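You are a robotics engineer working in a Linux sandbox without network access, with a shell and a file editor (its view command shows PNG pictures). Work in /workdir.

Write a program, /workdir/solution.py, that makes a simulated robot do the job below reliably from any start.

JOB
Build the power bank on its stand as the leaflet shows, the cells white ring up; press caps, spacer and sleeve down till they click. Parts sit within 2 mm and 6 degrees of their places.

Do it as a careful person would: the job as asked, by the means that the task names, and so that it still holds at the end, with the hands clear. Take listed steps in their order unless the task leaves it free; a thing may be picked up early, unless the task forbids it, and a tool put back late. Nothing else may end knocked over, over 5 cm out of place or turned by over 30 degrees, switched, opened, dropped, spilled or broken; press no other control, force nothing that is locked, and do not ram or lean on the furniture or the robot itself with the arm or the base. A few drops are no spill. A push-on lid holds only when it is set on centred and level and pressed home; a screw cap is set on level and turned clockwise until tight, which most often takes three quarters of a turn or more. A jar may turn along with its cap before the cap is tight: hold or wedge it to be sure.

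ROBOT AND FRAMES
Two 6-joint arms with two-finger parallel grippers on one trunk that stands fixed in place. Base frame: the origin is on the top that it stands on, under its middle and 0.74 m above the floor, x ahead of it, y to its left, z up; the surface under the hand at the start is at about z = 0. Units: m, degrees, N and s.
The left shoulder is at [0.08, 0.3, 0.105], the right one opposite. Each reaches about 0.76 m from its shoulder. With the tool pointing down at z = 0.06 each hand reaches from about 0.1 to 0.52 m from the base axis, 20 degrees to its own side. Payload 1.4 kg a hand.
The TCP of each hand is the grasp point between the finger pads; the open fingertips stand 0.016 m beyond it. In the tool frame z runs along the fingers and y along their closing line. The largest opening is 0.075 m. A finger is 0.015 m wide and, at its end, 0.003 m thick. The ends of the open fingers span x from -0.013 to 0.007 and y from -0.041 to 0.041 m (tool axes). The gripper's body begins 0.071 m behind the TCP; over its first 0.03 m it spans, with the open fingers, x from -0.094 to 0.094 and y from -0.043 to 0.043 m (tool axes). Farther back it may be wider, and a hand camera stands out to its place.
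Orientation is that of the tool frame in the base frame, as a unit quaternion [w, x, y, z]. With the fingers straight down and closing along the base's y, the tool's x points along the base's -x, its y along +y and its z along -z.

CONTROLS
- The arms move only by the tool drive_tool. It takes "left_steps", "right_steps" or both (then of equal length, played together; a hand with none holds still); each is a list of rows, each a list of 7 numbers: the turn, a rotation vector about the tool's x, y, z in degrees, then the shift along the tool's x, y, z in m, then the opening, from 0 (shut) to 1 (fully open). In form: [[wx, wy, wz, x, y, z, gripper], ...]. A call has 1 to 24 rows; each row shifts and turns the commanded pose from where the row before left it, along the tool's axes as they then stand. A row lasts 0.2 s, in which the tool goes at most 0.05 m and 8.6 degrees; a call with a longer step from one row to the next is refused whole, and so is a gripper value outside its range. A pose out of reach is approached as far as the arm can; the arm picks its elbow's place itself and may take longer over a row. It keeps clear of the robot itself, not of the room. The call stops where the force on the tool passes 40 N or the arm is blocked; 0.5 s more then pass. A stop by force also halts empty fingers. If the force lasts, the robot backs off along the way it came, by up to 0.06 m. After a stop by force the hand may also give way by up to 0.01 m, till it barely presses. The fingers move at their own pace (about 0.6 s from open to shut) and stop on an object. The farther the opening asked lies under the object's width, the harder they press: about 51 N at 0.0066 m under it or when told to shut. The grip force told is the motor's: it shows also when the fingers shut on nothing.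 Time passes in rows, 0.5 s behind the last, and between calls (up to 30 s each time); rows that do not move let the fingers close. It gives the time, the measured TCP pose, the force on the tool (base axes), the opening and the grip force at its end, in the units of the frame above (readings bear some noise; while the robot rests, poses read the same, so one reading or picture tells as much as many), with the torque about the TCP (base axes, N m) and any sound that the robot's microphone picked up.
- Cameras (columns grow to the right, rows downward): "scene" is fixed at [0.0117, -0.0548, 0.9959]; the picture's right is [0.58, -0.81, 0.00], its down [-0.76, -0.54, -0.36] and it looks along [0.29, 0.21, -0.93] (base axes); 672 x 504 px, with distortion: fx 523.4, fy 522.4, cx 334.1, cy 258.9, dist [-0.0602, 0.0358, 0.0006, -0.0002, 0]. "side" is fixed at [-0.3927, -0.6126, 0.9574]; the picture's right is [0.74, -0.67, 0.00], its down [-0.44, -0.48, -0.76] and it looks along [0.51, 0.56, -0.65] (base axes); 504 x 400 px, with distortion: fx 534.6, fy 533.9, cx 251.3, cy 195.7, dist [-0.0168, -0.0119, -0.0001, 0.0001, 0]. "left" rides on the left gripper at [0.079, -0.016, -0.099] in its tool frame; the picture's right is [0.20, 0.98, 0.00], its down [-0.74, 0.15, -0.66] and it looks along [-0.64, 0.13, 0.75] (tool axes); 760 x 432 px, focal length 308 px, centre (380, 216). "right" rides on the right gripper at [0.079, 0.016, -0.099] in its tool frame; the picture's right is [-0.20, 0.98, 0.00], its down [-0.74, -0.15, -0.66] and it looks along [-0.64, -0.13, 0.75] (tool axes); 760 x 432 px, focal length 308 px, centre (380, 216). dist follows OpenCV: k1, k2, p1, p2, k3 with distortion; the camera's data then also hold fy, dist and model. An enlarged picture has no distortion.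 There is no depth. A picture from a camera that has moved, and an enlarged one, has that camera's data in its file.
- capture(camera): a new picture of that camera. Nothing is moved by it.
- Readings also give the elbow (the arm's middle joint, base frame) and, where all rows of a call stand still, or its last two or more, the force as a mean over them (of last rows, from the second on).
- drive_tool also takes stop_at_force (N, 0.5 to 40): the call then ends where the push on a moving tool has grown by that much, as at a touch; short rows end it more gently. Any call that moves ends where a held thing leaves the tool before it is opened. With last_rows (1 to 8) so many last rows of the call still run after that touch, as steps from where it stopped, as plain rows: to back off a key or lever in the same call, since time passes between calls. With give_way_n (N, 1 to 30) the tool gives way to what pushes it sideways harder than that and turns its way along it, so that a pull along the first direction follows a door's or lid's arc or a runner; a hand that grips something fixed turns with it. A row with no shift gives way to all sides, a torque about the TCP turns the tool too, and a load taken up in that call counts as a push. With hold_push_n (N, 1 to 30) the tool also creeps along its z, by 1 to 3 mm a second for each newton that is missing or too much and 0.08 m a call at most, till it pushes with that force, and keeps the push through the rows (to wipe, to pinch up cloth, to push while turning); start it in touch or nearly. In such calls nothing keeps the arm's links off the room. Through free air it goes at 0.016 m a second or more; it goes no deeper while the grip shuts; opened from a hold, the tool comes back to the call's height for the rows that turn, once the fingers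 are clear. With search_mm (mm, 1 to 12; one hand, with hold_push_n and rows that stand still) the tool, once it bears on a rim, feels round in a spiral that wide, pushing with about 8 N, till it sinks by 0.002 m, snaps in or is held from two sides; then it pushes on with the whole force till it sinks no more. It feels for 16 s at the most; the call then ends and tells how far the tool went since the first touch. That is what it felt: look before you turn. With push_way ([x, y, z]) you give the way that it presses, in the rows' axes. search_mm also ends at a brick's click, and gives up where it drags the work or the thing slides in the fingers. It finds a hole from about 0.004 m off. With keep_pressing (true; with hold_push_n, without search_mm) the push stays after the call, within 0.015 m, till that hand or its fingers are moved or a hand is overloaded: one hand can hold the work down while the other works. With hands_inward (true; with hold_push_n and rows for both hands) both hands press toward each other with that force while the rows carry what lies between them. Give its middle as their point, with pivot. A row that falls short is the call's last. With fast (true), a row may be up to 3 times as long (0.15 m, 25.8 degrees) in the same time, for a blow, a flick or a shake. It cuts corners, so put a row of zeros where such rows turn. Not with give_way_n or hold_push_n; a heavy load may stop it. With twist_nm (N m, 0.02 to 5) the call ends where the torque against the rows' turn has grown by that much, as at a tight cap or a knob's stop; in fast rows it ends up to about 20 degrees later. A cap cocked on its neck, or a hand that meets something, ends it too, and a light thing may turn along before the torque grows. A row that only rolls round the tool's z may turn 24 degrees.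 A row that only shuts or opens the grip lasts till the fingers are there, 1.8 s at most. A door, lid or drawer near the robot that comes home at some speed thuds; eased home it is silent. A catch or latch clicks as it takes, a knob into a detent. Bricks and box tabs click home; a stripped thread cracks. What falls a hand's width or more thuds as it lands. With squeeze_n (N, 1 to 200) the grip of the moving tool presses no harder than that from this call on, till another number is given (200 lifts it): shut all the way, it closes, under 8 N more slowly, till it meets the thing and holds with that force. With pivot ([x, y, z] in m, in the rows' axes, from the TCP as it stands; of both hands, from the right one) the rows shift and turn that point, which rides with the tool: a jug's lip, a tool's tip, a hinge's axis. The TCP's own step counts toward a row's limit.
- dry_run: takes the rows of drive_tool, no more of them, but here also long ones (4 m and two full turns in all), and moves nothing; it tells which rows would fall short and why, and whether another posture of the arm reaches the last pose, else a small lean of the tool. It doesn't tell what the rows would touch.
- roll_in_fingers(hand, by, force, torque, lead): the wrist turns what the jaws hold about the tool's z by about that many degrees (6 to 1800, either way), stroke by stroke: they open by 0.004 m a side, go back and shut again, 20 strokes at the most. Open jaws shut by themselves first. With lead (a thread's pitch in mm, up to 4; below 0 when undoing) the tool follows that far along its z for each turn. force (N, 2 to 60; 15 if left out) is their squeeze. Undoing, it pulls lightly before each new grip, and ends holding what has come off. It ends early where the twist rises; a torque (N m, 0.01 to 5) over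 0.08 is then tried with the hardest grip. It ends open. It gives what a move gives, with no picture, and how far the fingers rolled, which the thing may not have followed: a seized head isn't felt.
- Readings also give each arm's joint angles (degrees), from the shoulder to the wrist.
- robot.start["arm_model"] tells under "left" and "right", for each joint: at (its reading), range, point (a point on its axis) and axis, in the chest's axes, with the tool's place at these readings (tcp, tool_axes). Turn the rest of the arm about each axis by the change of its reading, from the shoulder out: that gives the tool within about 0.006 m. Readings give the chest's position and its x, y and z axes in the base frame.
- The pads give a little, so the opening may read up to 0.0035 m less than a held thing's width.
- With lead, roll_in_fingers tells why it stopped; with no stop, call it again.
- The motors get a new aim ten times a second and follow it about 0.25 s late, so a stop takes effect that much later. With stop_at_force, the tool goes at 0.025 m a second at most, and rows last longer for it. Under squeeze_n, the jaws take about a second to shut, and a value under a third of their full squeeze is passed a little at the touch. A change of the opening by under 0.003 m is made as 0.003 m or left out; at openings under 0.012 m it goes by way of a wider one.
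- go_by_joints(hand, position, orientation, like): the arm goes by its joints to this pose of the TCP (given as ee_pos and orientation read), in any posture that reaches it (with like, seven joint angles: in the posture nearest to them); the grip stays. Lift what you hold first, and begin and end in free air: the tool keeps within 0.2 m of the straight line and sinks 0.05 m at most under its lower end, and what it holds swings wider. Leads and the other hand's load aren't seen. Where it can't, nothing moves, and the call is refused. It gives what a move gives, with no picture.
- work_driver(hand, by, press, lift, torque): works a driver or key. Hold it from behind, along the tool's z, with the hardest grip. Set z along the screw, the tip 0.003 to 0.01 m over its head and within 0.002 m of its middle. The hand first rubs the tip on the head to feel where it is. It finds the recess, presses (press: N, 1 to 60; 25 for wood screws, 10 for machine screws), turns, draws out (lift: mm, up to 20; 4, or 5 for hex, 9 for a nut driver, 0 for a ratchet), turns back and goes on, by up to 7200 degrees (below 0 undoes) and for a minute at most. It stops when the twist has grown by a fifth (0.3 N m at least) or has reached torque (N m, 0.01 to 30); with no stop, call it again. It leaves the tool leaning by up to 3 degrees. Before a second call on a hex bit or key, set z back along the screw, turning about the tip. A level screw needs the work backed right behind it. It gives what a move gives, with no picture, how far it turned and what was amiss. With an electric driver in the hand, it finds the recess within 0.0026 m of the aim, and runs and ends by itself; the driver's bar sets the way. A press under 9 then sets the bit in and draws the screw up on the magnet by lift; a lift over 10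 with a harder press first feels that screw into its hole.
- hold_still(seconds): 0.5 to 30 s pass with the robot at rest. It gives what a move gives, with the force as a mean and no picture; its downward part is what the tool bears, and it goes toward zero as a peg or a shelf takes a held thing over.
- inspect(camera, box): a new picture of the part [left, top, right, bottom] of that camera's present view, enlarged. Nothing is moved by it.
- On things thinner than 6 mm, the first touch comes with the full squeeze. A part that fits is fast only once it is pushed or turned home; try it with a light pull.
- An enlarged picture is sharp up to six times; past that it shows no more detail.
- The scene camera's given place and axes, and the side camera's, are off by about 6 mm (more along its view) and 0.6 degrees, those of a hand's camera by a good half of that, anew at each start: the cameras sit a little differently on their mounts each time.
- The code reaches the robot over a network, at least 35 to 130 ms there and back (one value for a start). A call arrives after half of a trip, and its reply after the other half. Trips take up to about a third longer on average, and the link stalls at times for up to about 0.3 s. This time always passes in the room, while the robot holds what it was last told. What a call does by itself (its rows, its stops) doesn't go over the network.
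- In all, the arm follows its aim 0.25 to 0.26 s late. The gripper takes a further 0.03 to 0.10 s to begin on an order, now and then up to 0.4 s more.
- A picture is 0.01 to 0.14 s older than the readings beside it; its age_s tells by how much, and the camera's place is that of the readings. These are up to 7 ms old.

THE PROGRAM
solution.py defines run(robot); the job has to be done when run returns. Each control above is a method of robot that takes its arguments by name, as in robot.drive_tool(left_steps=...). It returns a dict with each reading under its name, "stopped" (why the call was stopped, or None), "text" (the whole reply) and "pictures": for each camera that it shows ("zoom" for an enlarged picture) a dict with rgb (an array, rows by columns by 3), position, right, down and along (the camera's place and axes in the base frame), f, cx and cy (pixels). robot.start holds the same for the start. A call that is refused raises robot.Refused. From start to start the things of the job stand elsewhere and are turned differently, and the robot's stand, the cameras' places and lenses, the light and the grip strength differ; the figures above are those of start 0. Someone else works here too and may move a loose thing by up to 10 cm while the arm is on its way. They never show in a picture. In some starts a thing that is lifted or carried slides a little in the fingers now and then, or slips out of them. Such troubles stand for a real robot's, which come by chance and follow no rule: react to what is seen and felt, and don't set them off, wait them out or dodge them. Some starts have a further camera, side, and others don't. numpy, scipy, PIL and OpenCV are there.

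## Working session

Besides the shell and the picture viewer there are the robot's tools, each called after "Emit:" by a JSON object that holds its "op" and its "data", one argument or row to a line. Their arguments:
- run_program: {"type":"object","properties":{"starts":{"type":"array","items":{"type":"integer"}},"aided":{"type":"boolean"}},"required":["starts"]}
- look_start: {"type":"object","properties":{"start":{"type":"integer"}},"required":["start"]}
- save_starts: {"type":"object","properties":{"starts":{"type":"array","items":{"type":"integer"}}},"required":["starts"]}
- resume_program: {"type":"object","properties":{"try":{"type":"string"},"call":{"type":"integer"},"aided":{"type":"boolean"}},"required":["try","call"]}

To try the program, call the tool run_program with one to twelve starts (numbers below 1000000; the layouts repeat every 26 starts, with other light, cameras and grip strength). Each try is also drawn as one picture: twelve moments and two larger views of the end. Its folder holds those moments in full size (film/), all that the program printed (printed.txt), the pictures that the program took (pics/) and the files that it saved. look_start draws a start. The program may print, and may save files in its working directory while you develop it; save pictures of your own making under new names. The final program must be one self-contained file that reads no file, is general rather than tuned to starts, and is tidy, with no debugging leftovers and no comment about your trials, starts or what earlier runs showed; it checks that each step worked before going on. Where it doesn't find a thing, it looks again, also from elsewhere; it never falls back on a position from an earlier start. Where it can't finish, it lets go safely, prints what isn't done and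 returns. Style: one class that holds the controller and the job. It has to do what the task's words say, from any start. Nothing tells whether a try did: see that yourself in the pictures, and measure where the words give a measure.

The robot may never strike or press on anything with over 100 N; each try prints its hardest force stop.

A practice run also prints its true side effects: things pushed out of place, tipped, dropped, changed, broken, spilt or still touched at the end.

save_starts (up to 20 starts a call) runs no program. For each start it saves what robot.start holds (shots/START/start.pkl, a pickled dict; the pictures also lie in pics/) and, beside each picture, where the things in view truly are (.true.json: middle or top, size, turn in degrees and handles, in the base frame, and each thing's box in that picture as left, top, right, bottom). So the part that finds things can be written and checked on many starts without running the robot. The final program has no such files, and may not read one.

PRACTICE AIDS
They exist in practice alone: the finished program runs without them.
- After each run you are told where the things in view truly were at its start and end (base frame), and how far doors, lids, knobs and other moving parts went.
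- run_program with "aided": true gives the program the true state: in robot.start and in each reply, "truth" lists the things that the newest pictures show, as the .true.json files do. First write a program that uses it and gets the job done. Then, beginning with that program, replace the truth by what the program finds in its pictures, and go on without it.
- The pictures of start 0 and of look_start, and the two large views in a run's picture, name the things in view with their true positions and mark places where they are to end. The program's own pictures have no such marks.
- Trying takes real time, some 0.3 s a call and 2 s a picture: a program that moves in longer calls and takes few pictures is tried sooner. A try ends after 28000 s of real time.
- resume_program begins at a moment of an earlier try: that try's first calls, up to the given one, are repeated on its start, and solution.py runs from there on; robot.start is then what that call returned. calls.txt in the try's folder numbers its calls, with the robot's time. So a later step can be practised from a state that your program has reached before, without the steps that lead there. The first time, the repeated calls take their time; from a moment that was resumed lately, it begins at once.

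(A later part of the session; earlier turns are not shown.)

View /workdir/runs/090_start283/film.png

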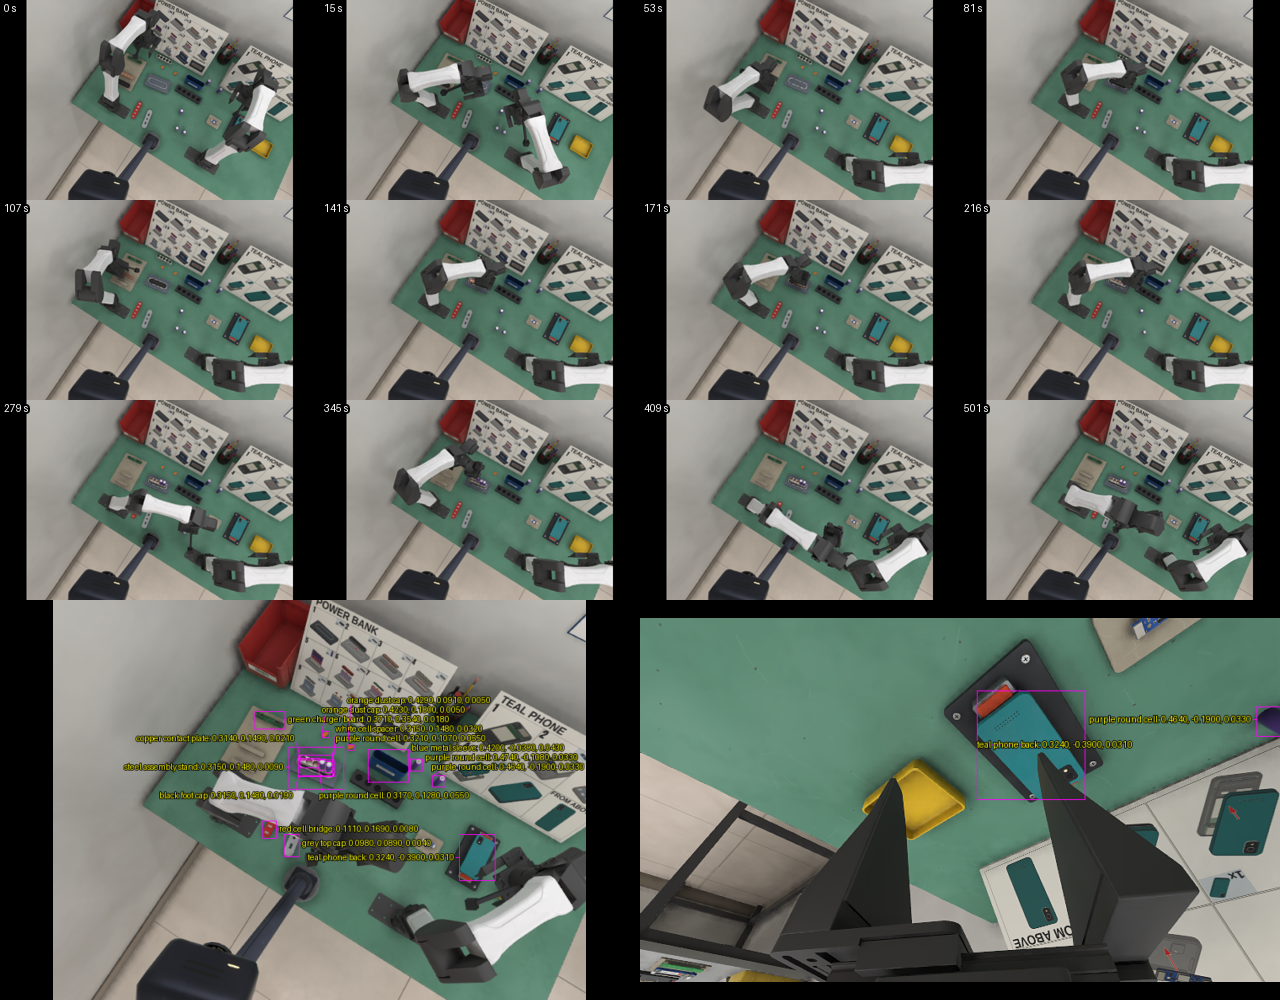

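```bash
cd /workdir && wc -l src/*.py && cat src/b_arm.py
```

```text
   129 src/a_geom.py
    82 src/b_arm.py
    64 src/c_shapes.py
   412 src/d_vision.py
   120 src/e_room.py
   215 src/f_job.py
   837 src/g_class.py
   274 src/h_plan.py
   693 src/i_handle.py
  2826 total


# ---------------------------------------------------------------- the arms

UPPER_ARM, FOREARM, WRIST_LINK = 0.264, np.array([0.245, 0.0, 0.06]), 0.074
SHOULDER = np.array([0.02, 0.0, 0.1051])
WRIST_TO_TCP, WRIST_MOTOR = np.array([0.044, 0.0, 0.1662]), np.array([0.0, 0.0, 0.05])
TOOL_AT_ZERO = np.array([[0.0, 0.0, 1.0], [0.0, 1.0, 0.0], [-1.0, 0.0, 0.0]])
BASES = {'left': np.array([0.06, 0.3, 0.0]), 'right': np.array([0.06, -0.3, 0.0])}
OPEN = 0.075
LIMITS = np.array([[-145, -86, -84, -87, -86, -116], [145, 115, 82, 87, 86, 116]]) * DEG
STRETCHED = np.array([-180, -180, -58, -180, -180, -180]) * DEG


def about(axis, angle):
    """Rotation matrices about the x (0), y (1) or z (2) axis for an array of angles."""
    R = np.zeros(np.shape(angle) + (3, 3))
    i, j = (axis + 1) % 3, (axis + 2) % 3
    R[..., axis, axis] = 1
    R[..., i, i] = R[..., j, j] = np.cos(angle)
    R[..., j, i] = np.sin(angle)
    R[..., i, j] = -R[..., j, i]
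    return R


def chain(base, q):
    """Tool poses and the shoulder, elbow, forearm end, wrist and wrist motor points for arrays of joint angles."""
    q = np.asarray(q)
    R = about(2, q[..., 0])
    joints = [base + R @ SHOULDER]
    for k, link in ((1, EZ * UPPER_ARM), (2, FOREARM), (3, EX * WRIST_LINK)):
        R = R @ about(1, q[..., k])
        joints.append(joints[-1] + R @ link)
    joints.append(joints[-1] + R @ WRIST_MOTOR)
    R = R @ about(2, q[..., 4]) @ about(0, q[..., 5]) @ TOOL_AT_ZERO
    X = np.zeros(q.shape[:-1] + (4, 4))
    X[..., :3, :3], X[..., :3, 3], X[..., 3, 3] = R, joints[3] + R @ WRIST_TO_TCP, 1
    return X, np.stack(joints, -2)


def forward(base, q):
    return chain(base, q)[0]


def inverse(base, X):
    """Joint angles (elbow up) for arrays of tool poses; NaN where the arm is too short."""
    R = X[..., :3, :3]
    w = X[..., :3, 3] - R @ WRIST_TO_TCP - base
    q1 = np.arctan2(w[..., 1], w[..., 0])
    M = about(2, -q1) @ R @ TOOL_AT_ZERO.T
    pitch = np.arctan2(-M[..., 2, 0], M[..., 0, 0])
    a = np.hypot(w[..., 0], w[..., 1]) - WRIST_LINK * np.cos(pitch) - SHOULDER[0]
    b = w[..., 2] + WRIST_LINK * np.sin(pitch) - SHOULDER[2]
    fore = np.linalg.norm(FOREARM)
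    c = (a * a + b * b - UPPER_ARM ** 2 - fore ** 2) / (2 * UPPER_ARM * fore)
    bend = np.arccos(np.where(np.abs(c) < 0.98, c, np.nan))
    q2 = np.arctan2(a, b) - np.arctan2(fore * np.sin(bend), UPPER_ARM + fore * np.cos(bend))
    q3 = bend - np.arctan2(FOREARM[0], FOREARM[2])
    return np.stack([q1, q2, q3, pitch - q2 - q3, np.arcsin(np.clip(M[..., 1, 0], -1, 1)),
                     np.arctan2(-M[..., 1, 2], M[..., 1, 1])], -1)


def slack(q):
    """Distance of the joint angles from their nearest limit; negative where they are out of reach."""
    return np.nan_to_num(np.minimum(q - LIMITS[0], LIMITS[1] - q).min(-1), nan=-1.0)


def steps(base, path):
    """The tool's shifts and turns from each posture to the next."""
    X = forward(base, path)
    return np.array([offset(A, B) for A, B in zip(X, X[1:])])


def strides(base, path):
    """The lengths of those shifts and turns, as shares of a comfortable row."""
    return np.linalg.norm(steps(base, path).reshape(-1, 2, 3), axis=2) / [0.045, 8 * DEG]


def jacobian(base, q):
    """Motion of the tool along and about its own axes for each joint."""
    X = forward(base, np.vstack([q, q + 1e-5 * np.eye(6)]))
    return np.array([offset(X[0], Y) for Y in X[1:]]).T / 1e-5
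```

```bash
cd /workdir && sed -n 1,420p src/g_class.py
```

```text
class Trouble(Exception):
    """A step has not worked."""


class PowerBankBuilder:
    """Keeps one Kalman estimate of the arms' errors, the cameras and the parts, and builds by it."""

    def __init__(self, robot):
        self.robot, self.reading = robot, robot.start
        self.cov, self.nodes = np.zeros((0, 0)), []
        self.hands = [self.new_hand(name) for name in BASES]
        self.scene = self.new_camera('scene', None, spread(7, 7, 12, 0.7, 0.7, 0.7))
        self.things = [self.new_node(kind, None, None, np.eye(6), shape=MODELS[kind], part=PARTS[kind], seat=None,
                                     last=None, tried=[], strayed=False) for kind in SEARCH_ORDER]
        self.stand, self.ribs = self.things[0], []
        self.stand.seat = np.eye(4)
        self.heights = np.full(COLUMNS.shape[:2], np.inf)
        self.cards, self.bins = np.zeros((2, *COLUMNS.shape[:2]), bool)
        self.field, self.clicked, self.failures, self.attempt, self.caution = None, False, [], None, CAUTION
        self.troubles = np.zeros(len(self.things), int)
        self.setbacks = (Trouble, robot.Refused, ValueError)

    # ------------------------------------------------------------ the estimate

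    def new_node(self, kind, parent, pose, cov, **more):
        node = Record(kind=kind, parent=parent, pose=pose, slot=slice(len(self.cov), len(self.cov) + len(cov)), **more)
        self.cov = block_diag(self.cov, cov)
        self.nodes.append(node)
        return node

    def new_hand(self, name):
        """A hand's errors are a lasting offset and a passing play for each joint."""
        hand = self.new_node('hand', None, None, np.diag(np.r_[OFFSETS, np.full(6, PLAY)] ** 2), name=name,
                             base=BASES[name], error=np.zeros((2, 6)), read=self.joints(name), sag=np.zeros(6),
                             friction=FRICTION, lag_cov=np.tile(np.diag([0.5 * DEG, 0.15 * DEG]) ** 2, (6, 1, 1)),
                             opening=OPEN, held=None, anchored=False)
        hand.aim = hand.read
        hand.camera = self.new_camera(name, hand, spread(4, 4, 4, 0.4, 0.4, 0.4))
        return hand

    def new_camera(self, name, parent, cov):
        picture = self.robot.start['pictures'][name]
        gain = table_gain(picture['rgb'])
        return self.new_node('camera', parent, inv(self.pose(parent)) @ camera_pose(picture), cov, name=name,
                             gain=np.ones(3) if gain is None else gain, f=picture['f'],
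                             centre=np.array([picture['cx'], picture['cy']]),
                             size=np.array(picture['rgb'].shape[1::-1]))

    def pose(self, node):
        if node is None:
            return np.eye(4)
        if node.kind == 'hand':
            return forward(node.base, node.read + node.error.sum(0))
        return self.pose(node.parent) @ node.pose

    def rates(self, node):
        """How a node moves, in its own axes, with each error of the estimate."""
        if node is None:
            return np.zeros((6, len(self.cov)))
        rates = self.rates(node.parent)
        if node.kind == 'hand':
            rates[:, node.slot] = np.tile(jacobian(node.base, node.read + node.error.sum(0)), 2)
        else:
            rates = adjoint(inv(node.pose)) @ rates
            rates[:, node.slot] += np.eye(6)
        return rates

    def relative(self, a, b):
        """The pose of b in the axes of a, and its rates."""
        Z = inv(self.pose(a)) @ self.pose(b)
        return Z, self.rates(b) - adjoint(inv(Z)) @ self.rates(a)

    def doubt(self, a, b):
        """How far from its estimate b may well be, as seen from a."""
        H = self.relative(a, b)[1][:3]
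        return np.sqrt(np.trace(H @ self.cov @ H.T))

    def update(self, H, information, pull):
        PH = self.cov @ H.T
        gain = PH @ np.linalg.inv(np.eye(len(H)) + information @ H @ PH)
        self.cov = self.cov - gain @ information @ PH.T
        self.cov = (self.cov + self.cov.T) / 2
        change = gain @ pull
        for node in self.nodes:
            if node.kind == 'hand':
                node.error = node.error + change[node.slot].reshape(2, 6)
            elif node.pose is not None:
                node.pose = nudge(node.pose, change[node.slot])

    def expect(self, a, b, X, *sigma):
        """Takes it as measured that b has the pose X in the axes of a."""
        Z, H = self.relative(a, b)
        information = np.linalg.inv(spread(*sigma))
        self.update(H, information, information @ offset(Z, X))

    def restart(self, node, parent, pose, cov):
        node.parent, node.pose = parent, pose
        self.cov[node.slot], self.cov[:, node.slot] = 0, 0
        self.cov[node.slot, node.slot] = cov

    def redefine(self, node, parent, pose, H):
        T = np.eye(len(self.cov))
        T[node.slot] = H
        node.parent, node.pose, self.cov = parent, pose, T @ self.cov @ T.T

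    def attach(self, node, parent):
        self.redefine(node, parent, *self.relative(parent, node))

    def loosen(self, node, cov):
        self.cov[node.slot, node.slot] += cov

    def found(self, *kinds):
        return [t for t in self.things if t.pose is not None and (not kinds or t.kind in kinds)]

    def distance(self, thing, points):
        return prism_distance(self.pose(thing), thing.shape.high, thing.shape.rounding, points)

    def others(self, thing):
        """All that the thing, or the fingers that take it, may come up against."""
        return [other for other in self.found() + self.ribs if other is not thing]

    def floor(self, thing):
        """The height of the broad surface under the thing: the table, the card with the ribs or the stand's base."""
        X = self.pose(thing)
        under, lowest = apply(X, thing.shape.middle) * [1, 1, 0], apply(X, thing.shape.corners)[:, 2].min()
        if self.distance(self.stand, under + MM * EZ) < 0:
            return self.stand.shape.high[2] * (lowest > self.stand.shape.high[2] - 3 * MM)
        share = np.average(self.cards, weights=np.exp(-np.linalg.norm(FEET - under, axis=2) / 0.004))
        return CARD_HEIGHT * (share > 0.05 and lowest > CARD_HEIGHT * (1 - share))

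    def built(self, *kinds):
        return [t for t in self.found(*kinds) if t.seat is not None]

    # ------------------------------------------------------------ seeing

    def photograph(self, camera, things=()):
        """All of a camera's view, or the part of it that shows the given things."""
        low, high = np.zeros(2), camera.size
        if things:
            where = np.vstack([pixels(camera, apply(self.relative(camera, t)[0], t.shape.corners)) for t in things])
            where = np.clip(where, 0, camera.size)
            share = np.max((np.ptp(where, axis=0) + 40) / camera.size)
            half = camera.size / 2 * np.clip(share, 0.25 if camera.parent else 0.17, 1)
            middle = np.clip((where.min(0) + where.max(0)) / 2, half, camera.size - half)
            low, high = middle - half, middle + half
        picture = self.robot.inspect(camera=camera.name, box=np.r_[low, high].tolist())['pictures']['zoom']
        gain = table_gain(picture['rgb'])
        camera.gain = camera.gain if gain is None else gain
        return Record(image=picture['rgb'] * camera.gain.astype(np.float32), f=picture['f'], camera=camera,
                      centre=np.array([picture['cx'], picture['cy']]) - 0.5,
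                      fingers=[(inv(camera.pose), jaws(self.width(camera.parent)), 1.0 * MM)] if camera.parent else [])

    def overview(self):
        """A sharp view from the scene camera."""
        whole = self.robot.capture(camera='scene')['pictures']['scene']
        tile = self.scene.size / 3
        boxes = [np.clip(np.r_[tile * at - 3, tile * np.add(at, 1) + 3], 0, np.tile(self.scene.size, 2))
                 for at in itertools.product(range(3), repeat=2)]
        view = mosaic(whole, [self.robot.inspect(camera='scene', box=b.tolist())['pictures']['zoom'] for b in boxes], 3)
        view.camera, view.fingers = self.scene, []
        self.loosen(self.scene, spread(0.5, 0.5, 0.5, 0.03, 0.03, 0.03))
        return view

    def kept(self, view):
        """Ties a hand's view to the place where it was taken, so that it still serves after the hand has moved."""
        node = self.new_node('camera', view.camera, np.eye(4), STILL)
        self.attach(node, None)
        view.camera = node
        return view

    def blockers(self, view, thing, Z):
        """The fingers and the things that may stand before the given one in the view."""
        def extent(X, shape):
            middle = apply(X, (shape.low + shape.high) / 2)
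            return unit(middle), np.arcsin(min(np.linalg.norm(shape.high - shape.low) / 2 / np.linalg.norm(middle), 1))

        way, size = extent(Z, thing.shape)
        blockers, to_camera = list(view.fingers), inv(self.pose(view.camera))
        aloft = thing.parent is not None or apply(self.pose(thing), thing.shape.corners)[:, 2].min() > 0.008
        for other in self.found():
            Y = to_camera @ self.pose(other)
            other_way, other_size = extent(Y, other.shape)
            beneath = other is self.stand and aloft or (other.kind, thing.kind) == ('foot cap', 'plate')
            if other is not thing and not beneath and way @ other_way > np.cos(size + other_size):
                blockers.append((Y, other.shape, 0.5 * MM))
        return blockers

    def absorb(self, view, thing, fit):
        Z, H = self.relative(view.camera, thing)
        slop = spread(0.1, 0.1, 0.15, 0.3, 0.3, 100) if thing.kind == 'cell' else spread(0.1, 0.1, 0.15, 0.2, 0.1, 0.1)
        soften = np.linalg.inv((5 if thing.kind in ('stand', 'holder') else 1) * np.eye(6) + fit.information @ slop)
        self.update(H, soften @ fit.information, soften @ (fit.information @ offset(Z, fit.pose) + fit.pull))

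    def mistaken(self, thing, X):
        """Whether another part of the thing's kind is known to be at the pose X."""
        middles = [apply(self.pose(t), t.shape.middle) for t in self.found(thing.kind) if t is not thing]
        return any(np.linalg.norm(middle - apply(X, thing.shape.middle)) < 0.008 for middle in middles)

    def measure(self, view, thing, moved):
        """The fit of a thing in the view, where enough of it shows."""
        Z, H = self.relative(view.camera, thing)
        if not np.any(inside(view, pixels(view, apply(Z, thing.shape.corners)))):
            return None
        prior = 1.5 * (H @ self.cov @ H.T + moved) + spread(0.4, 0.4, 0.4, 0.3, 0.3, 0.3)
        shape = thing.shape if self.pose(thing)[2, 2] > 0.7 else FALLEN_MODELS[thing.kind]
        fit = fit_pose(view, Z, shape, prior, self.blockers(view, thing, Z))
        self.note('observe', view, thing, Z, fit, fit is not None and fit.match > 0.6)
        if fit and self.mistaken(thing, self.pose(view.camera) @ fit.pose):
            return None
        if fit and np.trace(prior[:3, :3]) > 0.016 ** 2:
            return fit if fit.match + min(fit.share, 0.75) / 2 > 1.13 else None
        return fit if fit and (fit.share >= 0.15 or fit.count >= 25 and fit.match > 0.8) else None

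    def observe(self, view, thing, least=0.6, moves=(STILL,)):
        """Corrects the estimate by how the thing shows in the view, and tells whether it does. It may have
        moved by any of the given spreads, but a wider one has to fit clearly better than a plausible narrow one."""
        best = None
        for moved in moves:
            fit = self.measure(view, thing, moved) if least < 1 else None
            if fit and fit.match >= least:
                best, least = (fit, moved), fit.match - 0.15 * (fit.surprise > 30)
            least += 0.1
        if best:
            self.loosen(thing, best[1])
            self.absorb(view, thing, best[0])
        return best is not None

    def seek(self, view, thing):
        """Observes, from many guesses, a thing so near the camera that its outline changes much with its place."""
        Z = self.relative(view.camera, thing)[0]
        guesses = np.random.default_rng(0).multivariate_normal(np.zeros(6), spread(4, 4, 4, 1, 1, 1), 12)
        blockers, prior = self.blockers(view, thing, Z), spread(3, 3, 3, 1.5, 1.5, 1.5)
        fits = [fit_pose(view, nudge(Z, guess), thing.shape, prior, blockers) for guess in guesses]
        if fits := [fit for fit in fits if fit and fit.share > 0.3 and fit.match > 0.75]:
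            self.absorb(view, thing, max(fits, key=lambda fit: fit.match))

    def study_fingers(self, hand):
        """Finds where the camera sits on the hand, from the fingertips in its view."""
        shape = jaws(self.width(hand))
        tips = self.new_node('tips', hand, np.eye(4), STILL, shape=model(shape.bodies[:2]))
        for things in ([], [tips]):
            view = self.photograph(hand.camera, things)
            Z, H = self.relative(hand.camera, hand)
            fit = fit_pose(view, Z, shape, 1.5 * H @ self.cov @ H.T + spread(0.3, 0.3, 0.3, 0.1, 0.1, 0.1))
            if fit and fit.match > 0.85:
                self.absorb(view, hand, fit)

    def read_label(self, view, sleeve):
        """Gives the sleeve the axes in which its label, a little nearer to the top end, fits best."""
        Z = self.relative(view.camera, sleeve)[0]
        fits = [fit_pose(view, Z @ end, sleeve.shape, spread(2, 2, 2, 1, 1, 1), view.fingers) for end in ENDS]
        self.note('label', [fit and round(fit.match, 2) for fit in fits])
        self.relabel(sleeve, ENDS[np.argmax([fit.match if fit else 0 for fit in fits])])

    def read_ends(self, views, cell):
        """Turns the cell's axes over where its white ring shows at the other end, and tells whether it does."""
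        upright, overturned = (sum(cell_end(view, self.relative(view.camera, cell)[0] @ twin) for view in views)
                               for twin in cell.part.twins)
        self.note('ends', upright, overturned)
        if overturned > upright:
            self.relabel(cell, cell.part.twins[1])
        return overturned > upright

    def candidates(self, view, thing):
        """Fits of the thing at the places where its colour shows, each with a score."""
        eye, part, shape = self.pose(view.camera), thing.part, thing.shape
        rests = part.rests if thing.kind == 'sleeve' else [part.waits]
        found = []
        for rest in rests:
            upright = rest[2, 2] > 0.7
            spin = 0.01 if thing.kind == 'cell' and upright else 5
            sigma = (5, 5, 7, 0.7, 0.7, spin) if view.camera is self.scene else (6, 6, 10, 2.5, 2.5, spin)
            places = likely_places(coarsened(view), eye, thing.kind, rest, SEARCH_ORDER.count(thing.kind) + 3)
            for X in (place @ flip @ rest for place in places for flip in FLIPS[:2 - upright]):
                if self.taken(X, shape):
                    continue
                if fit := fit_pose(view, inv(eye) @ X, shape, level_spread(X, *sigma), view.fingers):
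                    found.append(Record(view=view, fit=fit, place=X, score=fit.match * min(1, fit.share / 0.7)))
        return found

    def taken(self, X, shape):
        """Whether a known thing or the robot itself is where the shape would be."""
        middle = apply(X, (shape.low + shape.high) / 2)
        return (any(self.distance(t, middle) < 0.012 for t in self.found())
                or any(prism_distance(Y, (r, r, height), r, middle) < 0.003 for Y, r, height in FIXTURES))

    def search(self, views):
        """Looks for the missing things in the views."""
        options, unseen = {}, []
        for thing in (t for t in self.things if t.pose is None and t.last is None):
            if thing.kind not in options:
                good = [c for view in views for c in self.candidates(view, thing) if c.score > 0.62]
                options[thing.kind] = sorted(good, key=lambda c: c.score + 0.1 * (c.view.camera is self.scene))
            while options[thing.kind] and thing.pose is None:
                best = options[thing.kind].pop()
                eye = self.pose(best.view.camera)
                X = eye @ best.fit.pose
                way = X[:3, 3] - eye[:3, 3]
                rest = flat(*(eye[:3, 3] + way * (best.place[2, 3] - eye[2, 3]) / way[2]),
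                            yaw_of(X @ inv(best.place))) @ frame(best.place[:3, :3])
                if not self.taken(rest, thing.shape):
                    self.restart(thing, None, rest, STILL)
                    self.unsure(thing, 40, 2.5 if thing.kind == 'bridge' else 0.4, 0.3, 10)
                    self.absorb(best.view, thing, best.fit)
                    self.note('adopt', best.view, thing, best.fit.pose, best.fit, True)
                    if thing.part.waits[2, 3] > CARD_HEIGHT:
                        self.ribs.append(self.new_node('rib', thing, inv(thing.part.waits), STILL, shape=RIB))
                        self.attach(self.ribs[-1], None)
                        self.field = None
                    unseen += [(v, thing) for v in views if v is not best.view and not self.observe(v, thing, 0.85)]
        for view, thing in unseen:
            self.observe(view, thing, 0.7)

    def carve(self, view):
        """Notes as free whatever the view looks through on its way to the table or a known thing."""
        eye = self.pose(view.camera)
        coarse = coarsened(view)
        ground = cleaned(coloured(coarse, 'table', 'card'), 3)
        for thing in self.found():
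            if view.camera is self.scene or thing.part.thin:
                ground |= silhouette(coarse, inv(eye) @ self.pose(thing), thing.shape, 0.006)
        ground = cv2.morphologyEx(ground, cv2.MORPH_CLOSE, np.ones((7, 7), np.uint8))
        self.heights = np.minimum(self.heights, free_heights(coarse, eye, ground > 0))
        if view.camera is self.scene:
            self.cards |= lookup(coarse, coloured(coarse, 'card'), apply(inv(eye), FEET))
            self.bins |= lookup(coarse, coloured(coarse, 'bin'), apply(inv(eye), FEET))
        for thing in self.found():
            under = self.distance(thing, FEET + EZ * apply(self.pose(thing), thing.shape.middle)[2]) < 0.012
            self.heights[under], self.bins[under] = 0, False
        self.field = None

    def chart(self, views):
        """Adds the views whose places are well known to the map of the room."""
        for view in views:
            if self.doubt(view.camera, self.stand) < 0.008:
                self.carve(view)
        self.cards, self.bins = solid(self.cards), solid(self.bins)

    def all_views(self):
        return [self.kept(self.photograph(hand.camera)) for hand in self.hands] + [self.overview()]

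    def views_from(self, left, right, roll):
        """What all cameras see with the folded arms swung outward and their wrists rolled by so many degrees."""
        for hand, outward in zip(self.hands, (left, right)):
            self.park(hand, outward, roll)
        return self.all_views()

    def all_found(self):
        return all(thing.pose is not None for thing in self.things if thing.kind != 'holder')

    def survey(self):
        """Folds the arms and finds the parts and the free room; swings them outward only once that is known."""
        views = []
        for hand in self.hands:
            outward = hand.read[0] * np.sign(hand.base[1])
            self.anchor(hand)
            self.move(hand, [self.stance(hand, outward, 0, 0.32, 10), self.stance(hand, outward)])
            self.study_fingers(hand)
        for stations in SURVEYS:
            for inward, roll in np.multiply(stations, DEG):
                for hand in self.hands:
                    self.move(hand, [self.stance(hand, -inward, roll)])
                views += self.all_views()
            self.search(views)
            if self.all_found():
                break
        if self.stand.pose is None:
            raise Trouble('the stand is not in sight')
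        self.chart(views)
        for lookout in LOOKOUTS[:4]:
            if not self.all_found():
                self.search(views := self.views_from(*lookout))
                self.chart(views)

    # ------------------------------------------------------------ things that have fallen or were moved

    def miss(self, thing):
        """Notes that a thing is no longer where it was."""
        thing.last = apply(self.pose(thing), thing.shape.middle)
        self.note('LOST', thing, thing.last)
        thing.pose, thing.seat, thing.strayed = None, None, True

    def find_stand(self, view):
        """Observes the stand in an overview. Where it fits clearly better some way off, it has been moved there,
        with all that is built on it."""
        def rated(X, moved):
            stand.pose = X
            if not (fit := self.measure(view, stand, moved)):
                return Record(score=0, pose=X)
            move = offset(self.relative(view.camera, stand)[0], fit.pose)
            return Record(score=fit.match * min(fit.share / 0.5, 1), pose=nudge(X, move * [1, 1, 0, 0, 0, 1]))

        stand, home = self.stand, self.stand.pose
        best = Record(score=max(rated(home, STILL).score + 0.15, 0.65), pose=home)
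        if best.score < 0.95:
            options = sorted((rated(home @ move, 2 * SHOVE) for move in STAND_MOVES), key=lambda o: o.score)
            best = max([best] + [rated(option.pose, SHOVE / 4) for option in options[-4:]], key=lambda o: o.score)
        stand.pose = best.pose
        self.note('stand', best.score / 1000, offset(home, best.pose))
        if best.pose is not home:
            self.loosen(stand, SHOVE / 4)
        return self.observe(view, stand, 0.62, (STILL, SHOVE))

    def gone(self, view, thing):
        """Whether bare ground shows in the view where the thing should be."""
        shown = silhouette(coarsened(view), self.relative(view.camera, thing)[0], thing.shape, 0)
        bare = coloured(coarsened(view), 'table', 'card')[shown]
        return len(bare) > 50 and bare.mean() > (0.7 if thing.part.thin and thing.part.seats else 0.35)

    def sights(self, views, thing):
        """Each view with its camera's pose and its votes for the missing thing. Known things of a like colour
        don't count for it, nor do the bright rims, contacts and labels of the others for a pale thing."""
        alike = next((kinds for kinds in LOOKALIKES if thing.kind in kinds), [thing.kind])
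        others = [(self.pose(other), other) for other in self.found() if other is not thing]
        known = [(apply(X, other.shape.corners), True) for X, other in others if other.kind in alike]
        if 'spacer' in alike:
            known += [(apply(X, points), True) for X, other in others for points, _ in other.shape.bodies[1:]]
            known += [(apply(X, points), False) for X, other in others for points, _ in other.shape.loops]
```

```bash
cd /workdir && cat src/h_plan.py src/e_room.py
```

```text
    # ------------------------------------------------------------ choosing grips

    def joint_costs(self, hand, X, rise):
        """How near to its limits the arm comes as it lowers the tool to the poses X from so much higher."""
        q = np.array([inverse(hand.base, shift(z=z) @ X) for z in {0, rise}]) - hand.error.sum(0)
        room, elbow = slack(q).min(0), np.nan_to_num(q[..., 2]).min(0)
        costs = 50 * (room < 2.5 * DEG) + excess(9 * DEG - room, 4 * DEG) + excess(-35 * DEG - elbow, 10 * DEG)
        costs += excess(-np.sign(hand.base[1]) * np.nan_to_num(q[0, ..., 0]) - 92 * DEG, 7 * DEG)
        for Y in (Y for name, Y in self.failures if name == hand.name):
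            costs += 6 * np.exp(-np.sum(((X - Y) / [0.3, 0.3, 0.3, 0.03]) ** 2, (-1, -2)))
        return costs

    def strain(self, X, rise):
        """For each hand, how awkward it is to work at the poses X."""
        lowest = (X[..., 2, :3] @ HAND_CORNERS.T).min(-1) + X[..., 2, 3]
        shared = (np.arccos(np.clip(-X[..., 2, 2], -1, 1)) / (22 * DEG)) ** 2 + excess(0.012 - lowest, 0.002)
        radii = [np.linalg.norm(X[..., :2, 3] - hand.base[:2], axis=-1) for hand in self.hands]
        return np.array([shared + self.joint_costs(hand, X, rise) + excess(0.17 - r, 0.04) + excess(r - 0.33, 0.12)
                         for hand, r in zip(self.hands, radii)])

    def crowding(self, X, rise, costs, near, widths, margin=0.0):
        """The costs of the tool poses X, raised for the lack of room round the hand when it is so wide open."""
        limit = min(150, costs.min() + 50)
        for hand, cost in zip(self.hands, costs):
            usable = cost < limit
            for width in np.unique(np.broadcast_to(widths, cost.shape)[usable]):
                these = usable & (widths == width)
                q = np.stack([inverse(hand.base, shift(z=z) @ X[these]) for z in {0, rise}]) - hand.error.sum(0)
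                room = self.clearance(hand, q, near, width).min(0) - margin
                cost[these] += excess(0.004 - room, 0.004) + excess(-room, 0.002)
            cost[~usable] += 300
        return costs

    def free_seats(self, part):
        """The seats that a kind of part has still to fill, each both ways round."""
        filled = [t.seat[0, 3] for t in self.built(part.kind)]
        return np.array([seat @ flip for seat in part.seats if seat[0, 3] not in filled for flip in FLIPS])

    def seat_costs(self, thing):
        """The free seats, and their costs by hand and grip. A row fills toward the camera."""
        part, seats = thing.part, self.free_seats(thing.part)
        filled = np.array([t.seat[0, 3] for t in self.built(part.kind)])
        X = self.pose(self.stand) @ seats[:, None] @ part.grips[part.fitting]
        costs = np.full((2, len(seats), len(part.grips)), np.inf)
        costs[..., part.fitting] = self.crowding(X, part.lead, self.strain(X, part.lead + 0.012),
                                                 self.built() + [thing], part.widths[part.fitting])
        for k, seat in enumerate(seats):
            ahead = -seat[0, 0] * (filled - seat[0, 3]) > 0
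            behind = -seat[0, 0] * (seats[::2, 0, 3] - seat[0, 3]) < 0
            costs[:, k] += (3 * ahead.any() + behind.sum()) * (part.kind == 'cell')
        return seats, costs

    def table_room(self, thing, places, floor=0.0):
        """How much bare table the thing has round it at each of the poses."""
        outline = placed(places, load_balls(np.eye(4), thing.shape))
        outline[..., 2] = floor + 0.005
        bare = distance_transform_edt(~self.cards) * GRID
        room = np.minimum(room_distance(self.room(), outline), room_distance(bare[..., None], outline))
        room = np.minimum(room, mount_distance(outline) - 0.025)
        for other in self.others(thing):
            margin = 0.01 * (other.shape.high[2] > 0.05 or other is self.stand and not floor)
            room = np.minimum(room, self.distance(other, outline) - margin)
        return room.min(1)

    def free_spots(self, thing, rests):
        """Poses for the thing on the bare table, the place of each, and a cost for tightness and detour."""
        points = FEET[::5, ::5].reshape(-1, 3)
        points = points[(points[:, 0] > 0.1) & (points[:, 0] < 0.44) & (np.abs(points[:, 1] - 0.12) < 0.45)]
        places = np.array([shift(*point) @ rest for point in points for rest in rests])
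        room = self.table_room(thing, places)
        poses = [(k, places[k] @ T) for k in np.flatnonzero(room > 0.012) for T in symmetries(thing.kind, places[k])]
        if not poses:
            raise Trouble(f'there is no room to set the {thing.kind} down')
        owners = np.array([k for k, _ in poses], int)
        detour = sum(np.linalg.norm(places[:, :2, 3] - self.pose(end)[:2, 3], axis=1) for end in (thing, self.stand))
        return np.array([X for _, X in poses]), owners, excess(0.04 - room[owners], 0.012) + 4 * detour[owners]

    def pinching(self, thing, X):
        """For each grip, the cost of fingertips that would close on something under the thing, or come down on it."""
        def depth(widths, back):
            middle = X[..., :3, 3] + X[..., :3, 2] * (TIP - back)
            tips = middle + np.multiply.outer([-0.5, 0.5], X[..., :3, 1] * widths[:, None])
            return -np.min([self.distance(other, tips) for other in self.others(thing)], (0, 1))

        closed, opened = depth(thing.part.widths, 0), depth(thing.part.widths + 0.021, 4 * MM)
        return np.minimum(excess(closed, 0.5 * MM), 20) + np.minimum(excess(opened, 0.5 * MM), 30)

    def pick_costs(self, thing, poses, skews):
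        """How awkward it is to pick the thing up, by hand, pose of the thing, skew of the fingers and grip.
        A thin edge that lies right on its floor only stays in the fingers when it is taken at its middle."""
        part, top = thing.part, apply(self.pose(thing), thing.shape.corners)[:, 2].max()
        X = poses[:, None, None] @ part.grips @ SKEWS[:skews, None]
        costs = self.strain(X, 0.025) + part.costs + SKEW_COSTS[:skews, None] + self.pinching(thing, X)
        costs += excess(self.floor(thing) - MM - tip_height(X, part.widths), MM)
        costs += excess(tip_height(X, -part.widths) + 3 * MM - top, 0.5 * MM)
        if self.flush(thing) and self.pose(thing)[2, 2] > 0.7:
            costs += (part.widths > 0.015) * (10 * part.costs + (X[..., 2, 0] / 0.15) ** 2)
        near = [thing] + self.built() * (thing.parent is self.stand)
        return self.crowding(X, 0.025, costs, near, part.widths + 0.014)

    def flush(self, thing):
        """Whether a thing's edge hardly stands up from its floor."""
        edge = apply(self.pose(thing), thing.shape.bodies[0][0])[:, 2].max()
        return edge < self.floor(thing) + 4.5 * MM and thing.shape.high[0] > 0.02

    def plan(self, thing, reluctance=0):
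        """How to pick a thing up, all that follows counted in: hand, turn of its axes, grip, the skew of the
        fingers, and the seat if it can go straight there. The reluctance is an extra cost of any detour."""
        part, turns = thing.part, symmetries(thing.kind, self.pose(thing))
        seats, sets = self.seat_costs(thing)
        direct = sets.min(1)
        for skews in (1, 1 if thing.kind == 'cell' else len(SKEWS)):
            picks = self.pick_costs(thing, self.pose(thing) @ turns, skews)
            straight = picks[:, :, 0] + direct[:, None]
            if straight.min() < 9:
                break
        onward = np.full_like(direct, PASSING + direct.min())
        if straight.min() > 9:
            upright = part.upright
            relays = self.relays(thing, part.grips[upright], picks.min((1, 2))[:, upright], direct[:, upright])[1]
            onward[:, upright] = np.minimum(onward[:, upright], relays.min(1))
        total = picks + onward[:, None, None] + reluctance
        total[:, :, 0] = np.minimum(total[:, :, 0], straight)
        h, t, s, k = np.unravel_index(total.argmin(), total.shape)
        fumbles = sum(self.distance(thing, X[:3, 3]) < 0.025 for _, X in self.failures)
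        return Record(thing=thing, hand=self.hands[h], turn=turns[t], grip=part.grips[k], width=part.widths[k],
                      skew=SKEWS[s], cost=total.min(), effort=picks[h, t, s, k] + 6 * fumbles,
                      seat=seats[sets[h, :, k].argmin()] if straight.min() == total.min() else None)

    def rake_starts(self, thing, way):
        """Poses of the closed fingers for raking the thing along the way, and what their slant costs. They
        go behind the thing, but onto the middle of the plate, which is too flat to be pushed by its edge."""
        X, starts, fingers = self.pose(thing), RAKES.copy(), placed(RAKES, CLOSED_FINGERS)
        if thing.kind == 'plate':
            starts[:, :3, 3] += apply(X, thing.shape.middle)
            return starts, 10 * (1 + starts[:, 2, 2])
        corners, floor = apply(X, thing.shape.corners), self.floor(thing)
        middle = apply(X, thing.shape.middle) * [1, 1, 0] + EZ * floor
        ahead = np.where(fingers[..., 2] + floor < corners[:, 2].max() + 2 * MM, fingers @ way, -1).max(1)
        starts[:, :3, 3] += middle + np.outer(((corners - middle) @ way).min() - ahead - 5 * MM, way)
        return starts, (ahead / 0.01) ** 2 + 40 * (1 - (unit(RAKES[:, :2, 1]) @ way[:2]) ** 2)

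    def way_in(self, plate, seat):
        """How to rake the plate, by whichever half is farther off, to its seat: the hand, its pose at the plate,
        and the shift, which is longer by what the arm yields."""
        X, goal = self.pose(plate), self.place_of(plate, seat)
        half = max(plate.shape.middle + np.outer(ROW[1::2] * MM, EX), key=lambda p: np.linalg.norm(apply(goal - X, p)))
        starts, way = frame(p=apply(X, half)) @ RAKES, apply(goal - X, half) * [1, 1, 0]
        costs = self.strain(starts, 0.03) + 30 * (1 + starts[:, 2, 2])
        costs = self.crowding(starts, 0.03, costs, [plate] + self.built(), 2 * MM)
        h, k = np.unravel_index(costs.argmin(), costs.shape)
        return self.hands[h], inv(X) @ starts[k], frame(p=way + 13 * MM * unit(way))

    def way_out(self, thing, limit):
        """The best way, if one costs less than the limit, to rake a low thing with the closed fingers to where it
        is easy to grip however it then is turned: the hand, its pose at the thing, and the shift."""
        X, floor, best = self.pose(thing), self.floor(thing), None
        heights, middle = apply(X, thing.shape.corners)[:, 2] - floor, apply(X, thing.shape.middle) * [1, 1, 0]
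        if heights.min() > 3 * MM or heights.max() > 0.03:
            return None
        for way in (rot(EZ * a * DEG) @ EX for a in range(0, 360, 15)):
            starts, slant = self.rake_starts(thing, way)
            costs = self.crowding(starts, 0.03, self.strain(starts, 0.03) + slant, [thing], 2 * MM)
            chosen = np.argsort(costs.min(0))[:20]
            for length in (0.025, 0.06, 0.1, 0.14)[not floor:]:
                path = np.array([frame(p=way * along) for along in np.linspace(0, length, 6)])
                passes, room = path[1:, None] @ starts[chosen], self.table_room(thing, path @ X, floor)
                tight = excess(min(room[0], 0.008) - room.min(), 3 * MM) + excess(0.04 - room[-1], 0.015)
                total = costs[:, chosen] + tight + 15 * length
                if total.min() < limit:
                    ends = np.array([flat(*middle + way * length, a * DEG) @ frame(p=-middle) @ X
                                     for a in range(0, 360, 45)])
                    total += self.pick_costs(thing, ends, 1).min((0, 2, 3)).reshape(2, -1).min(0).clip(0, 40).mean()
                    total += self.crowding(passes, 0.03, self.strain(passes, 0.03) / 2, [thing], 2 * MM).max(1)
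                if total.min() < limit:
                    h, k = np.unravel_index(total.argmin(), total.shape)
                    limit, best = total.min(), (self.hands[h], inv(X) @ starts[chosen[k]], path[-1])
        self.note('WAYOUT', thing, limit / 1000, best and best[0].name, best and best[2][:3, 3])
        return best

    def relays(self, thing, grips, picks, direct):
        """Spots at which the thing may change hands or grips, up to twice, and the cost from there on by hand
        and grip. The room round the hand is only worked out for the places that would be chosen."""
        rests = [turn(EZ, a * DEG) for a in range(0, 1 if thing.kind == 'cell' else 180, 30)]
        if self.pose(thing)[2, 2] < 0.7 and thing.kind in ('cell', 'dust cap'):
            rests += [turn(EZ, a * DEG) @ thing.part.rests[1] for a in range(0, 360, 30)]
        spots, owners, tight = self.free_spots(thing, rests)
        X = spots[:, None] @ grips
        costs, checked = self.strain(X, 0.025), set()
        for _ in range(25):
            onward = direct
            for _ in range(2):
                resting = np.full(owners.max() + 1, np.inf)
                np.minimum.at(resting, owners, (costs + onward[:, None]).min((0, 2)))
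                relays = costs + (resting[owners] + tight + 6)[:, None]
                onward = np.minimum(direct, relays.min(1))
            place = owners[(relays + picks[:, None]).min((0, 2)).argmin()]
            if place in checked:
                break
            checked.add(place)
            here = owners == place
            costs[:, here] = self.crowding(X[here], 0.025, costs[:, here], [thing], thing.part.widths.max() + 0.014)
        return spots, relays

    def resting_spot(self, hand):
        """Where to stand the held thing so that it can be fetched again, and the cost of that detour."""
        thing, upright, h = hand.held, hand.held.part.upright, int(hand is self.hands[1])
        grips = np.vstack([thing.part.grips[upright], [inv(thing.pose)]])
        picks, direct = np.full((2, 2, len(grips)), np.inf)
        picks[h, -1], direct[:, :-1] = 0, self.seat_costs(thing)[1].min(1)[:, upright]
        spots, relays = self.relays(thing, grips, picks, direct)
        return spots[relays[h, :, -1].argmin()], relays[h, :, -1].min() - direct.min()

    def easy_spot(self, hand):
        """Where to lay the held thing down whichever way up the hand can, though upright is best."""
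        thing = hand.held
        rests = [np.eye(4), resting(thing.kind, EX, 180)] + thing.part.rests[1:] * (thing.kind != 'sleeve')
        rests = [turn(EZ, a * DEG) @ rest for a in range(0, 360, 30) for rest in rests]
        spots, _, tight = self.free_spots(thing, rests)
        X = spots @ inv(thing.pose)
        costs = self.strain(X, 0.025) + tight + 10 * (1 - spots[:, 2, 2])
        costs[int(hand is self.hands[0])] = np.inf
        return spots[self.crowding(X, 0.025, costs, [thing], self.width(hand) + 0.014).min(0).argmin()]

    def meeting(self, giver):
        """The giver's pose in the air at which the other hand can take the held thing from above, and that
        hand's grip and width."""
        thing, part, taker = giver.held, giver.held.part, self.mate(giver)
        turns = symmetries(thing.kind, np.eye(4))
        grips = (turns[:, None] @ part.grips[part.upright] @ shift(z=0.1 * thing.shape.high[0])).reshape(-1, 4, 4)
        widths, extras = (np.tile(values[part.upright], len(turns)) for values in (part.widths, part.costs))
        theirs, costs = hand_balls(giver, self.width(giver)), []
        for grip, width in zip(grips, widths):
            ours = np.vstack([hand_balls(taker, width + wider) for wider in (0, 0.012, 0.024)])
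            apart = np.linalg.norm(placed(thing.pose @ grip, ours)[:, None] - theirs[:, :3], axis=-1)
            gap = (apart - ours[:, 3:].sum(1)[:, None] - theirs[:, 3:].sum(1)).min()
            costs.append(excess(0.008 - gap, 0.003) + excess(-gap, MM) + excess(tilt_of(grip @ DOWN), 15 * DEG))
        costs = extras + costs
        chosen = np.argsort(costs)[:40]
        X = MEETINGS[:, None] @ thing.pose @ grips[chosen]
        costs = costs[chosen] + self.joint_costs(giver, MEETINGS, 0)[:, None] + np.maximum(
            self.joint_costs(taker, X, 0), self.joint_costs(taker, X @ shift(z=-0.07), 0))
        best = np.unravel_index(np.argsort(costs, None)[:3000], costs.shape)
        for hand, poses in ((giver, MEETINGS[best[0]]), (taker, X[best])):
            q = inverse(hand.base, poses) - hand.error.sum(0)
            room = self.clearance(hand, q, width=OPEN)
            costs[best] += excess(0.03 - room, 0.01) + excess(-room, 0.002) + np.sum(np.nan_to_num(q) ** 2, 1)
        m, k = (index[costs[best].argmin()] for index in best)
        self.note('meeting', MEETINGS[m][:3, 3], costs[m, k] / 1000, grips[chosen[k]][:3, 3])
        if costs[m, k] > 60:
            raise Trouble(f'the {thing.kind} cannot change hands')
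        return MEETINGS[m], grips[chosen[k]], widths[chosen[k]]

    def hook_costs(self, sleeve, X):
        """By hand, dip and pinch, the cost of hooking the top end of the sleeve as it lies at pose X."""
        costs = np.maximum(self.strain(X @ BEFORE, 0.03), self.strain(X @ TIPPED, 0.02)) + HOOK_COSTS
        for poses in (X @ BEFORE, X @ HOOKED):
            costs = self.crowding(poses, 0.02, costs, [sleeve], 0.034)
        return costs

    def turning_spot(self, hand, pinch):
        """Where and with which dip to lay down the sleeve, pinched at its foot, so that its top can be hooked."""
        sleeve, h = hand.held, int(hand is self.hands[1])
        spots, _, tight = self.free_spots(sleeve, [turn(EZ, a * DEG) @ sleeve.part.rests[1] for a in range(0, 360, 30)])
        here = self.strain(spots[:, None] @ ENDS[1] @ HOOKED[:, pinch], 0.06)[h] + HOOK_COSTS[:, pinch]
        there = self.strain(spots[:, None] @ HOOKED[1], 0.06) + HOOK_COSTS[1]
        options = []
        for k in np.argsort(here.min(1) + there.min((0, 2)) + tight)[:16]:
            costs = self.hook_costs(sleeve, spots[k] @ ENDS[1])[h, :, pinch]
            options.append((costs.min() + self.hook_costs(sleeve, spots[k]).min() + tight[k], k, costs.argmin()))
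        _, k, dip = min(options)
        self.note('turning', spots[k][:3, 3], min(options)[0] / 1000)
        return spots[k], dip



# ---------------------------------------------------------------- the room

GRID = 6 * MM
LEVELS = np.arange(0, 0.34, 0.01)
COLUMNS = np.stack(np.meshgrid(*(np.arange(a, b, GRID) for a, b in BENCH.T), indexing='ij'), -1)
FEET = np.dstack([COLUMNS, np.zeros(COLUMNS.shape[:2])])
FIXTURES = [(shift(), 0.05, 0.03), (shift(), 0.025, 1.0)] + [(frame(p=base), 0.04, 0.15) for base in BASES.values()]
BASE_BOX, UPPER_ARM_RADIUS, POLE_CONE = np.array([0.041, 0.116, 0.057]), 0.053, (0.068, 0.36)
# Each ball on the arm is a blend of the five points of the chain, and has a radius.
ARM_BALLS = np.array([(0.45, 0.55, 0, 0, 0, 0.04), (0, 1, 0, 0, 0, 0.05), (0, 0.75, 0.25, 0, 0, 0.04),
                      (0, 0.5, 0.5, 0, 0, 0.04), (0, 0.25, 0.75, 0, 0, 0.04), (0, 0, 1, 0, 0, 0.045),
                      (0, 0, 0, 0, 1, 0.048)])
ROUGH_HAND = np.array([(0, 0, -10, 45, 0), (-15, 0, -60, 55, 0), (-65, 0, -60, 55, 0), (65, 0, -95, 35, 0),
                       (-44, 0, -125, 35, 0), (-44, 0, -185, 42, 0)]) * MM
HAND_CORNERS = np.array([(x, y, z) for x, w, z in ((97, 25, -88), (-95, 45, -45), (7, 45, -55), (-80, 20, -200))
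                         for y in (-w, w)]) * MM


def free_heights(view, eye, ground):
    """For each column of the bench, the lowest level through which the view sees bare ground."""
    to_camera = inv(eye)
    feet = apply(to_camera, FEET).astype(np.float32)
    heights = np.full(COLUMNS.shape[:2], np.inf)
    for z in LEVELS[LEVELS < eye[2, 3] - 0.03][::-1]:
        heights[lookup(view, ground, feet + (z * to_camera[:3, 2]).astype(np.float32))] = z
    return heights


def solid(mask):
    """The broad patches of a mask of the bench, each filled to its convex hull."""
    mask = binary_opening(binary_closing(mask, np.ones((7, 7))), np.ones((7, 7))).astype(np.uint8)
    for contour in cv2.findContours(mask, cv2.RETR_EXTERNAL, cv2.CHAIN_APPROX_SIMPLE)[0]:
        cv2.fillConvexPoly(mask, cv2.convexHull(contour), 1)
    return mask > 0


def distance_field(heights, bins):
    """Distances to whatever stands on the bench. What no view looks through is taken to lean back
    like the leaflets, unless it is at a bin or the table shows behind it; a row with no table in it is a wall."""
    heights = heights.copy()
    x, y = COLUMNS[..., 0], COLUMNS[..., 1]
    bare = heights == 0
    far_edge = np.where(bare, x, -np.inf).max(0)
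    behind = np.maximum(x - np.maximum(grey_opening(far_edge, 25), 0.42), 0)
    upright = (x < far_edge) & (x >= 0.4) | grown(bins, 0.06 / GRID)
    heights = np.minimum(heights, np.maximum(0.03 + 2.2 * behind, np.where(upright, 0.13, 0.06 * (x < 0.4))))
    heights[bins] = 0.13
    heights[(x < 0) | (np.min([np.hypot(*(COLUMNS - X[:2, 3]).T).T for X, _, _ in FIXTURES], 0) < 0.1)] = 0
    heights[y > y[:, bare.sum(0) > 10].max() - GRID] = np.inf
    across = np.stack([cv2.distanceTransform((heights <= z).astype(np.uint8), cv2.DIST_L2, 5) for z in LEVELS], -1)
    across = np.minimum(across, 100) * GRID
    return np.stack([np.hypot(across, np.maximum(z - LEVELS - 0.005, 0)).min(-1) for z in LEVELS], -1) - np.maximum(
        heights[..., None].clip(0, 1) - LEVELS, 0) / 3


def room_distance(field, points):
    where = np.concatenate([(points[..., :2] - BENCH[0]) / GRID, points[..., 2:] / LEVELS[1]], -1)
    return map_coordinates(field, np.moveaxis(where, -1, 0), order=1, mode='nearest')


def prism_distance(X, high, radius, points):
    """Signed distance of points from an upright prism with rounded corners that stands with its middle at pose X."""
    p = apply(inv(X), points)
    a, b = np.abs(p[..., 0]) - high[0] + radius, np.abs(p[..., 1]) - high[1] + radius
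    side = np.hypot(np.maximum(a, 0), np.maximum(b, 0)) + np.minimum(np.maximum(a, b), 0) - radius
    up = np.abs(p[..., 2] - high[2] / 2) - high[2] / 2
    return np.hypot(np.maximum(side, 0), np.maximum(up, 0)) + np.minimum(np.maximum(side, up), 0)


def hand_balls(hand, width):
    """Balls (x, y, z, radius, room to spare) on the gripper and the way of its fingers, in the tool's axes."""
    rows = (((-3, 4), 1.4, 14.5, 1.5, 0), ((-11, -3, 5), 2, 6, 2, 0), ((-18, -7, 4), 3, -3, 3, 0),
            ((-29, -14, 1), 6, -16, 6, 1), ((-45, -24, -3), 11, -32, 11, 3), ((-80, -45, -8), 14, -50, 14, 4))
    finger = np.array([(x, *rest) for xs, *rest in rows for x in xs]) * MM
    body = [(x, y, -64, 18, 5) for x in (-77, -44, -11) for y in (-27, 0, 27)]
    body += [(-29, 0, -16, 6, 1), (-45, 0, -32, 11, 3), (-80, 0, -50, 14, 4),
             (79, -16 * np.sign(hand.base[1]), -99, 20, 5), (50, 0, -90, 16, 5), (20, 0, -85, 16, 5),
             (-44, 0, -100, 30, 6), (-44, 0, -135, 30, 6), (-44, 0, -166, 36, 8), (-44, 0, -200, 36, 8)]
    finger[:, 1] += width / 2
    return np.vstack([finger, finger * [1, -1, 1, 1, 1], np.array(body) * MM])


def placed(X, balls):
    """The centres of the balls for arrays of tool poses."""
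    return balls[:, :3] @ np.swapaxes(X[..., :3, :3], -1, -2) + X[..., None, :3, 3]


def mount_distance(points):
    """Signed distance of points from the zones round the bases and the pole that the robot keeps its hands out of."""
    over = np.array([np.abs(points - base) - BASE_BOX for base in BASES.values()])
    boxes = np.linalg.norm(np.maximum(over, 0), axis=-1) + np.minimum(over.max(-1), 0)
    cone = np.hypot(points[..., 0], points[..., 1]) - POLE_CONE[0] + POLE_CONE[1] * points[..., 2]
    return np.minimum(boxes.min(0), cone)


def body_room(hand, q):
    """How far the commanded postures keep the open hand from where the robot stops it for its own body's sake."""
    balls = hand_balls(hand, OPEN)
    X, joints = chain(hand.base, q)
    p, shoulder, arm = placed(X, balls), joints[..., :1, :], joints[..., 1:2, :] - joints[..., :1, :]
    along = np.clip(np.sum((p - shoulder) * arm, -1, keepdims=True) / UPPER_ARM ** 2, 0, 1)
    gap = np.linalg.norm(p - shoulder - along * arm, axis=-1) - UPPER_ARM_RADIUS
    return (np.minimum(gap, mount_distance(p)) - balls[:, 3]).min(-1)


def load_balls(X, shape):
    """Balls on the surface of a held thing."""
    counts = np.ceil((shape.high - shape.low) / 0.028).astype(int) + 1
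    r = 2 * MM
    points = list(itertools.product(*(np.linspace(a + r, b - r, n) for a, b, n in zip(shape.low, shape.high, counts))))
    return np.c_[apply(X, points), np.full(len(points), r), np.zeros(len(points))]


def arm_balls(base, q, carried):
    """Centres, radii and wanted spare room of the balls that the tool carries and of those on the arm."""
    X, joints = chain(base, q)
    return (np.concatenate([placed(X, carried), ARM_BALLS[:, :5] @ joints], -2), np.r_[carried[:, 3], ARM_BALLS[:, 5]],
            np.r_[carried[:, 4], np.full(len(ARM_BALLS), 0.01)])
```

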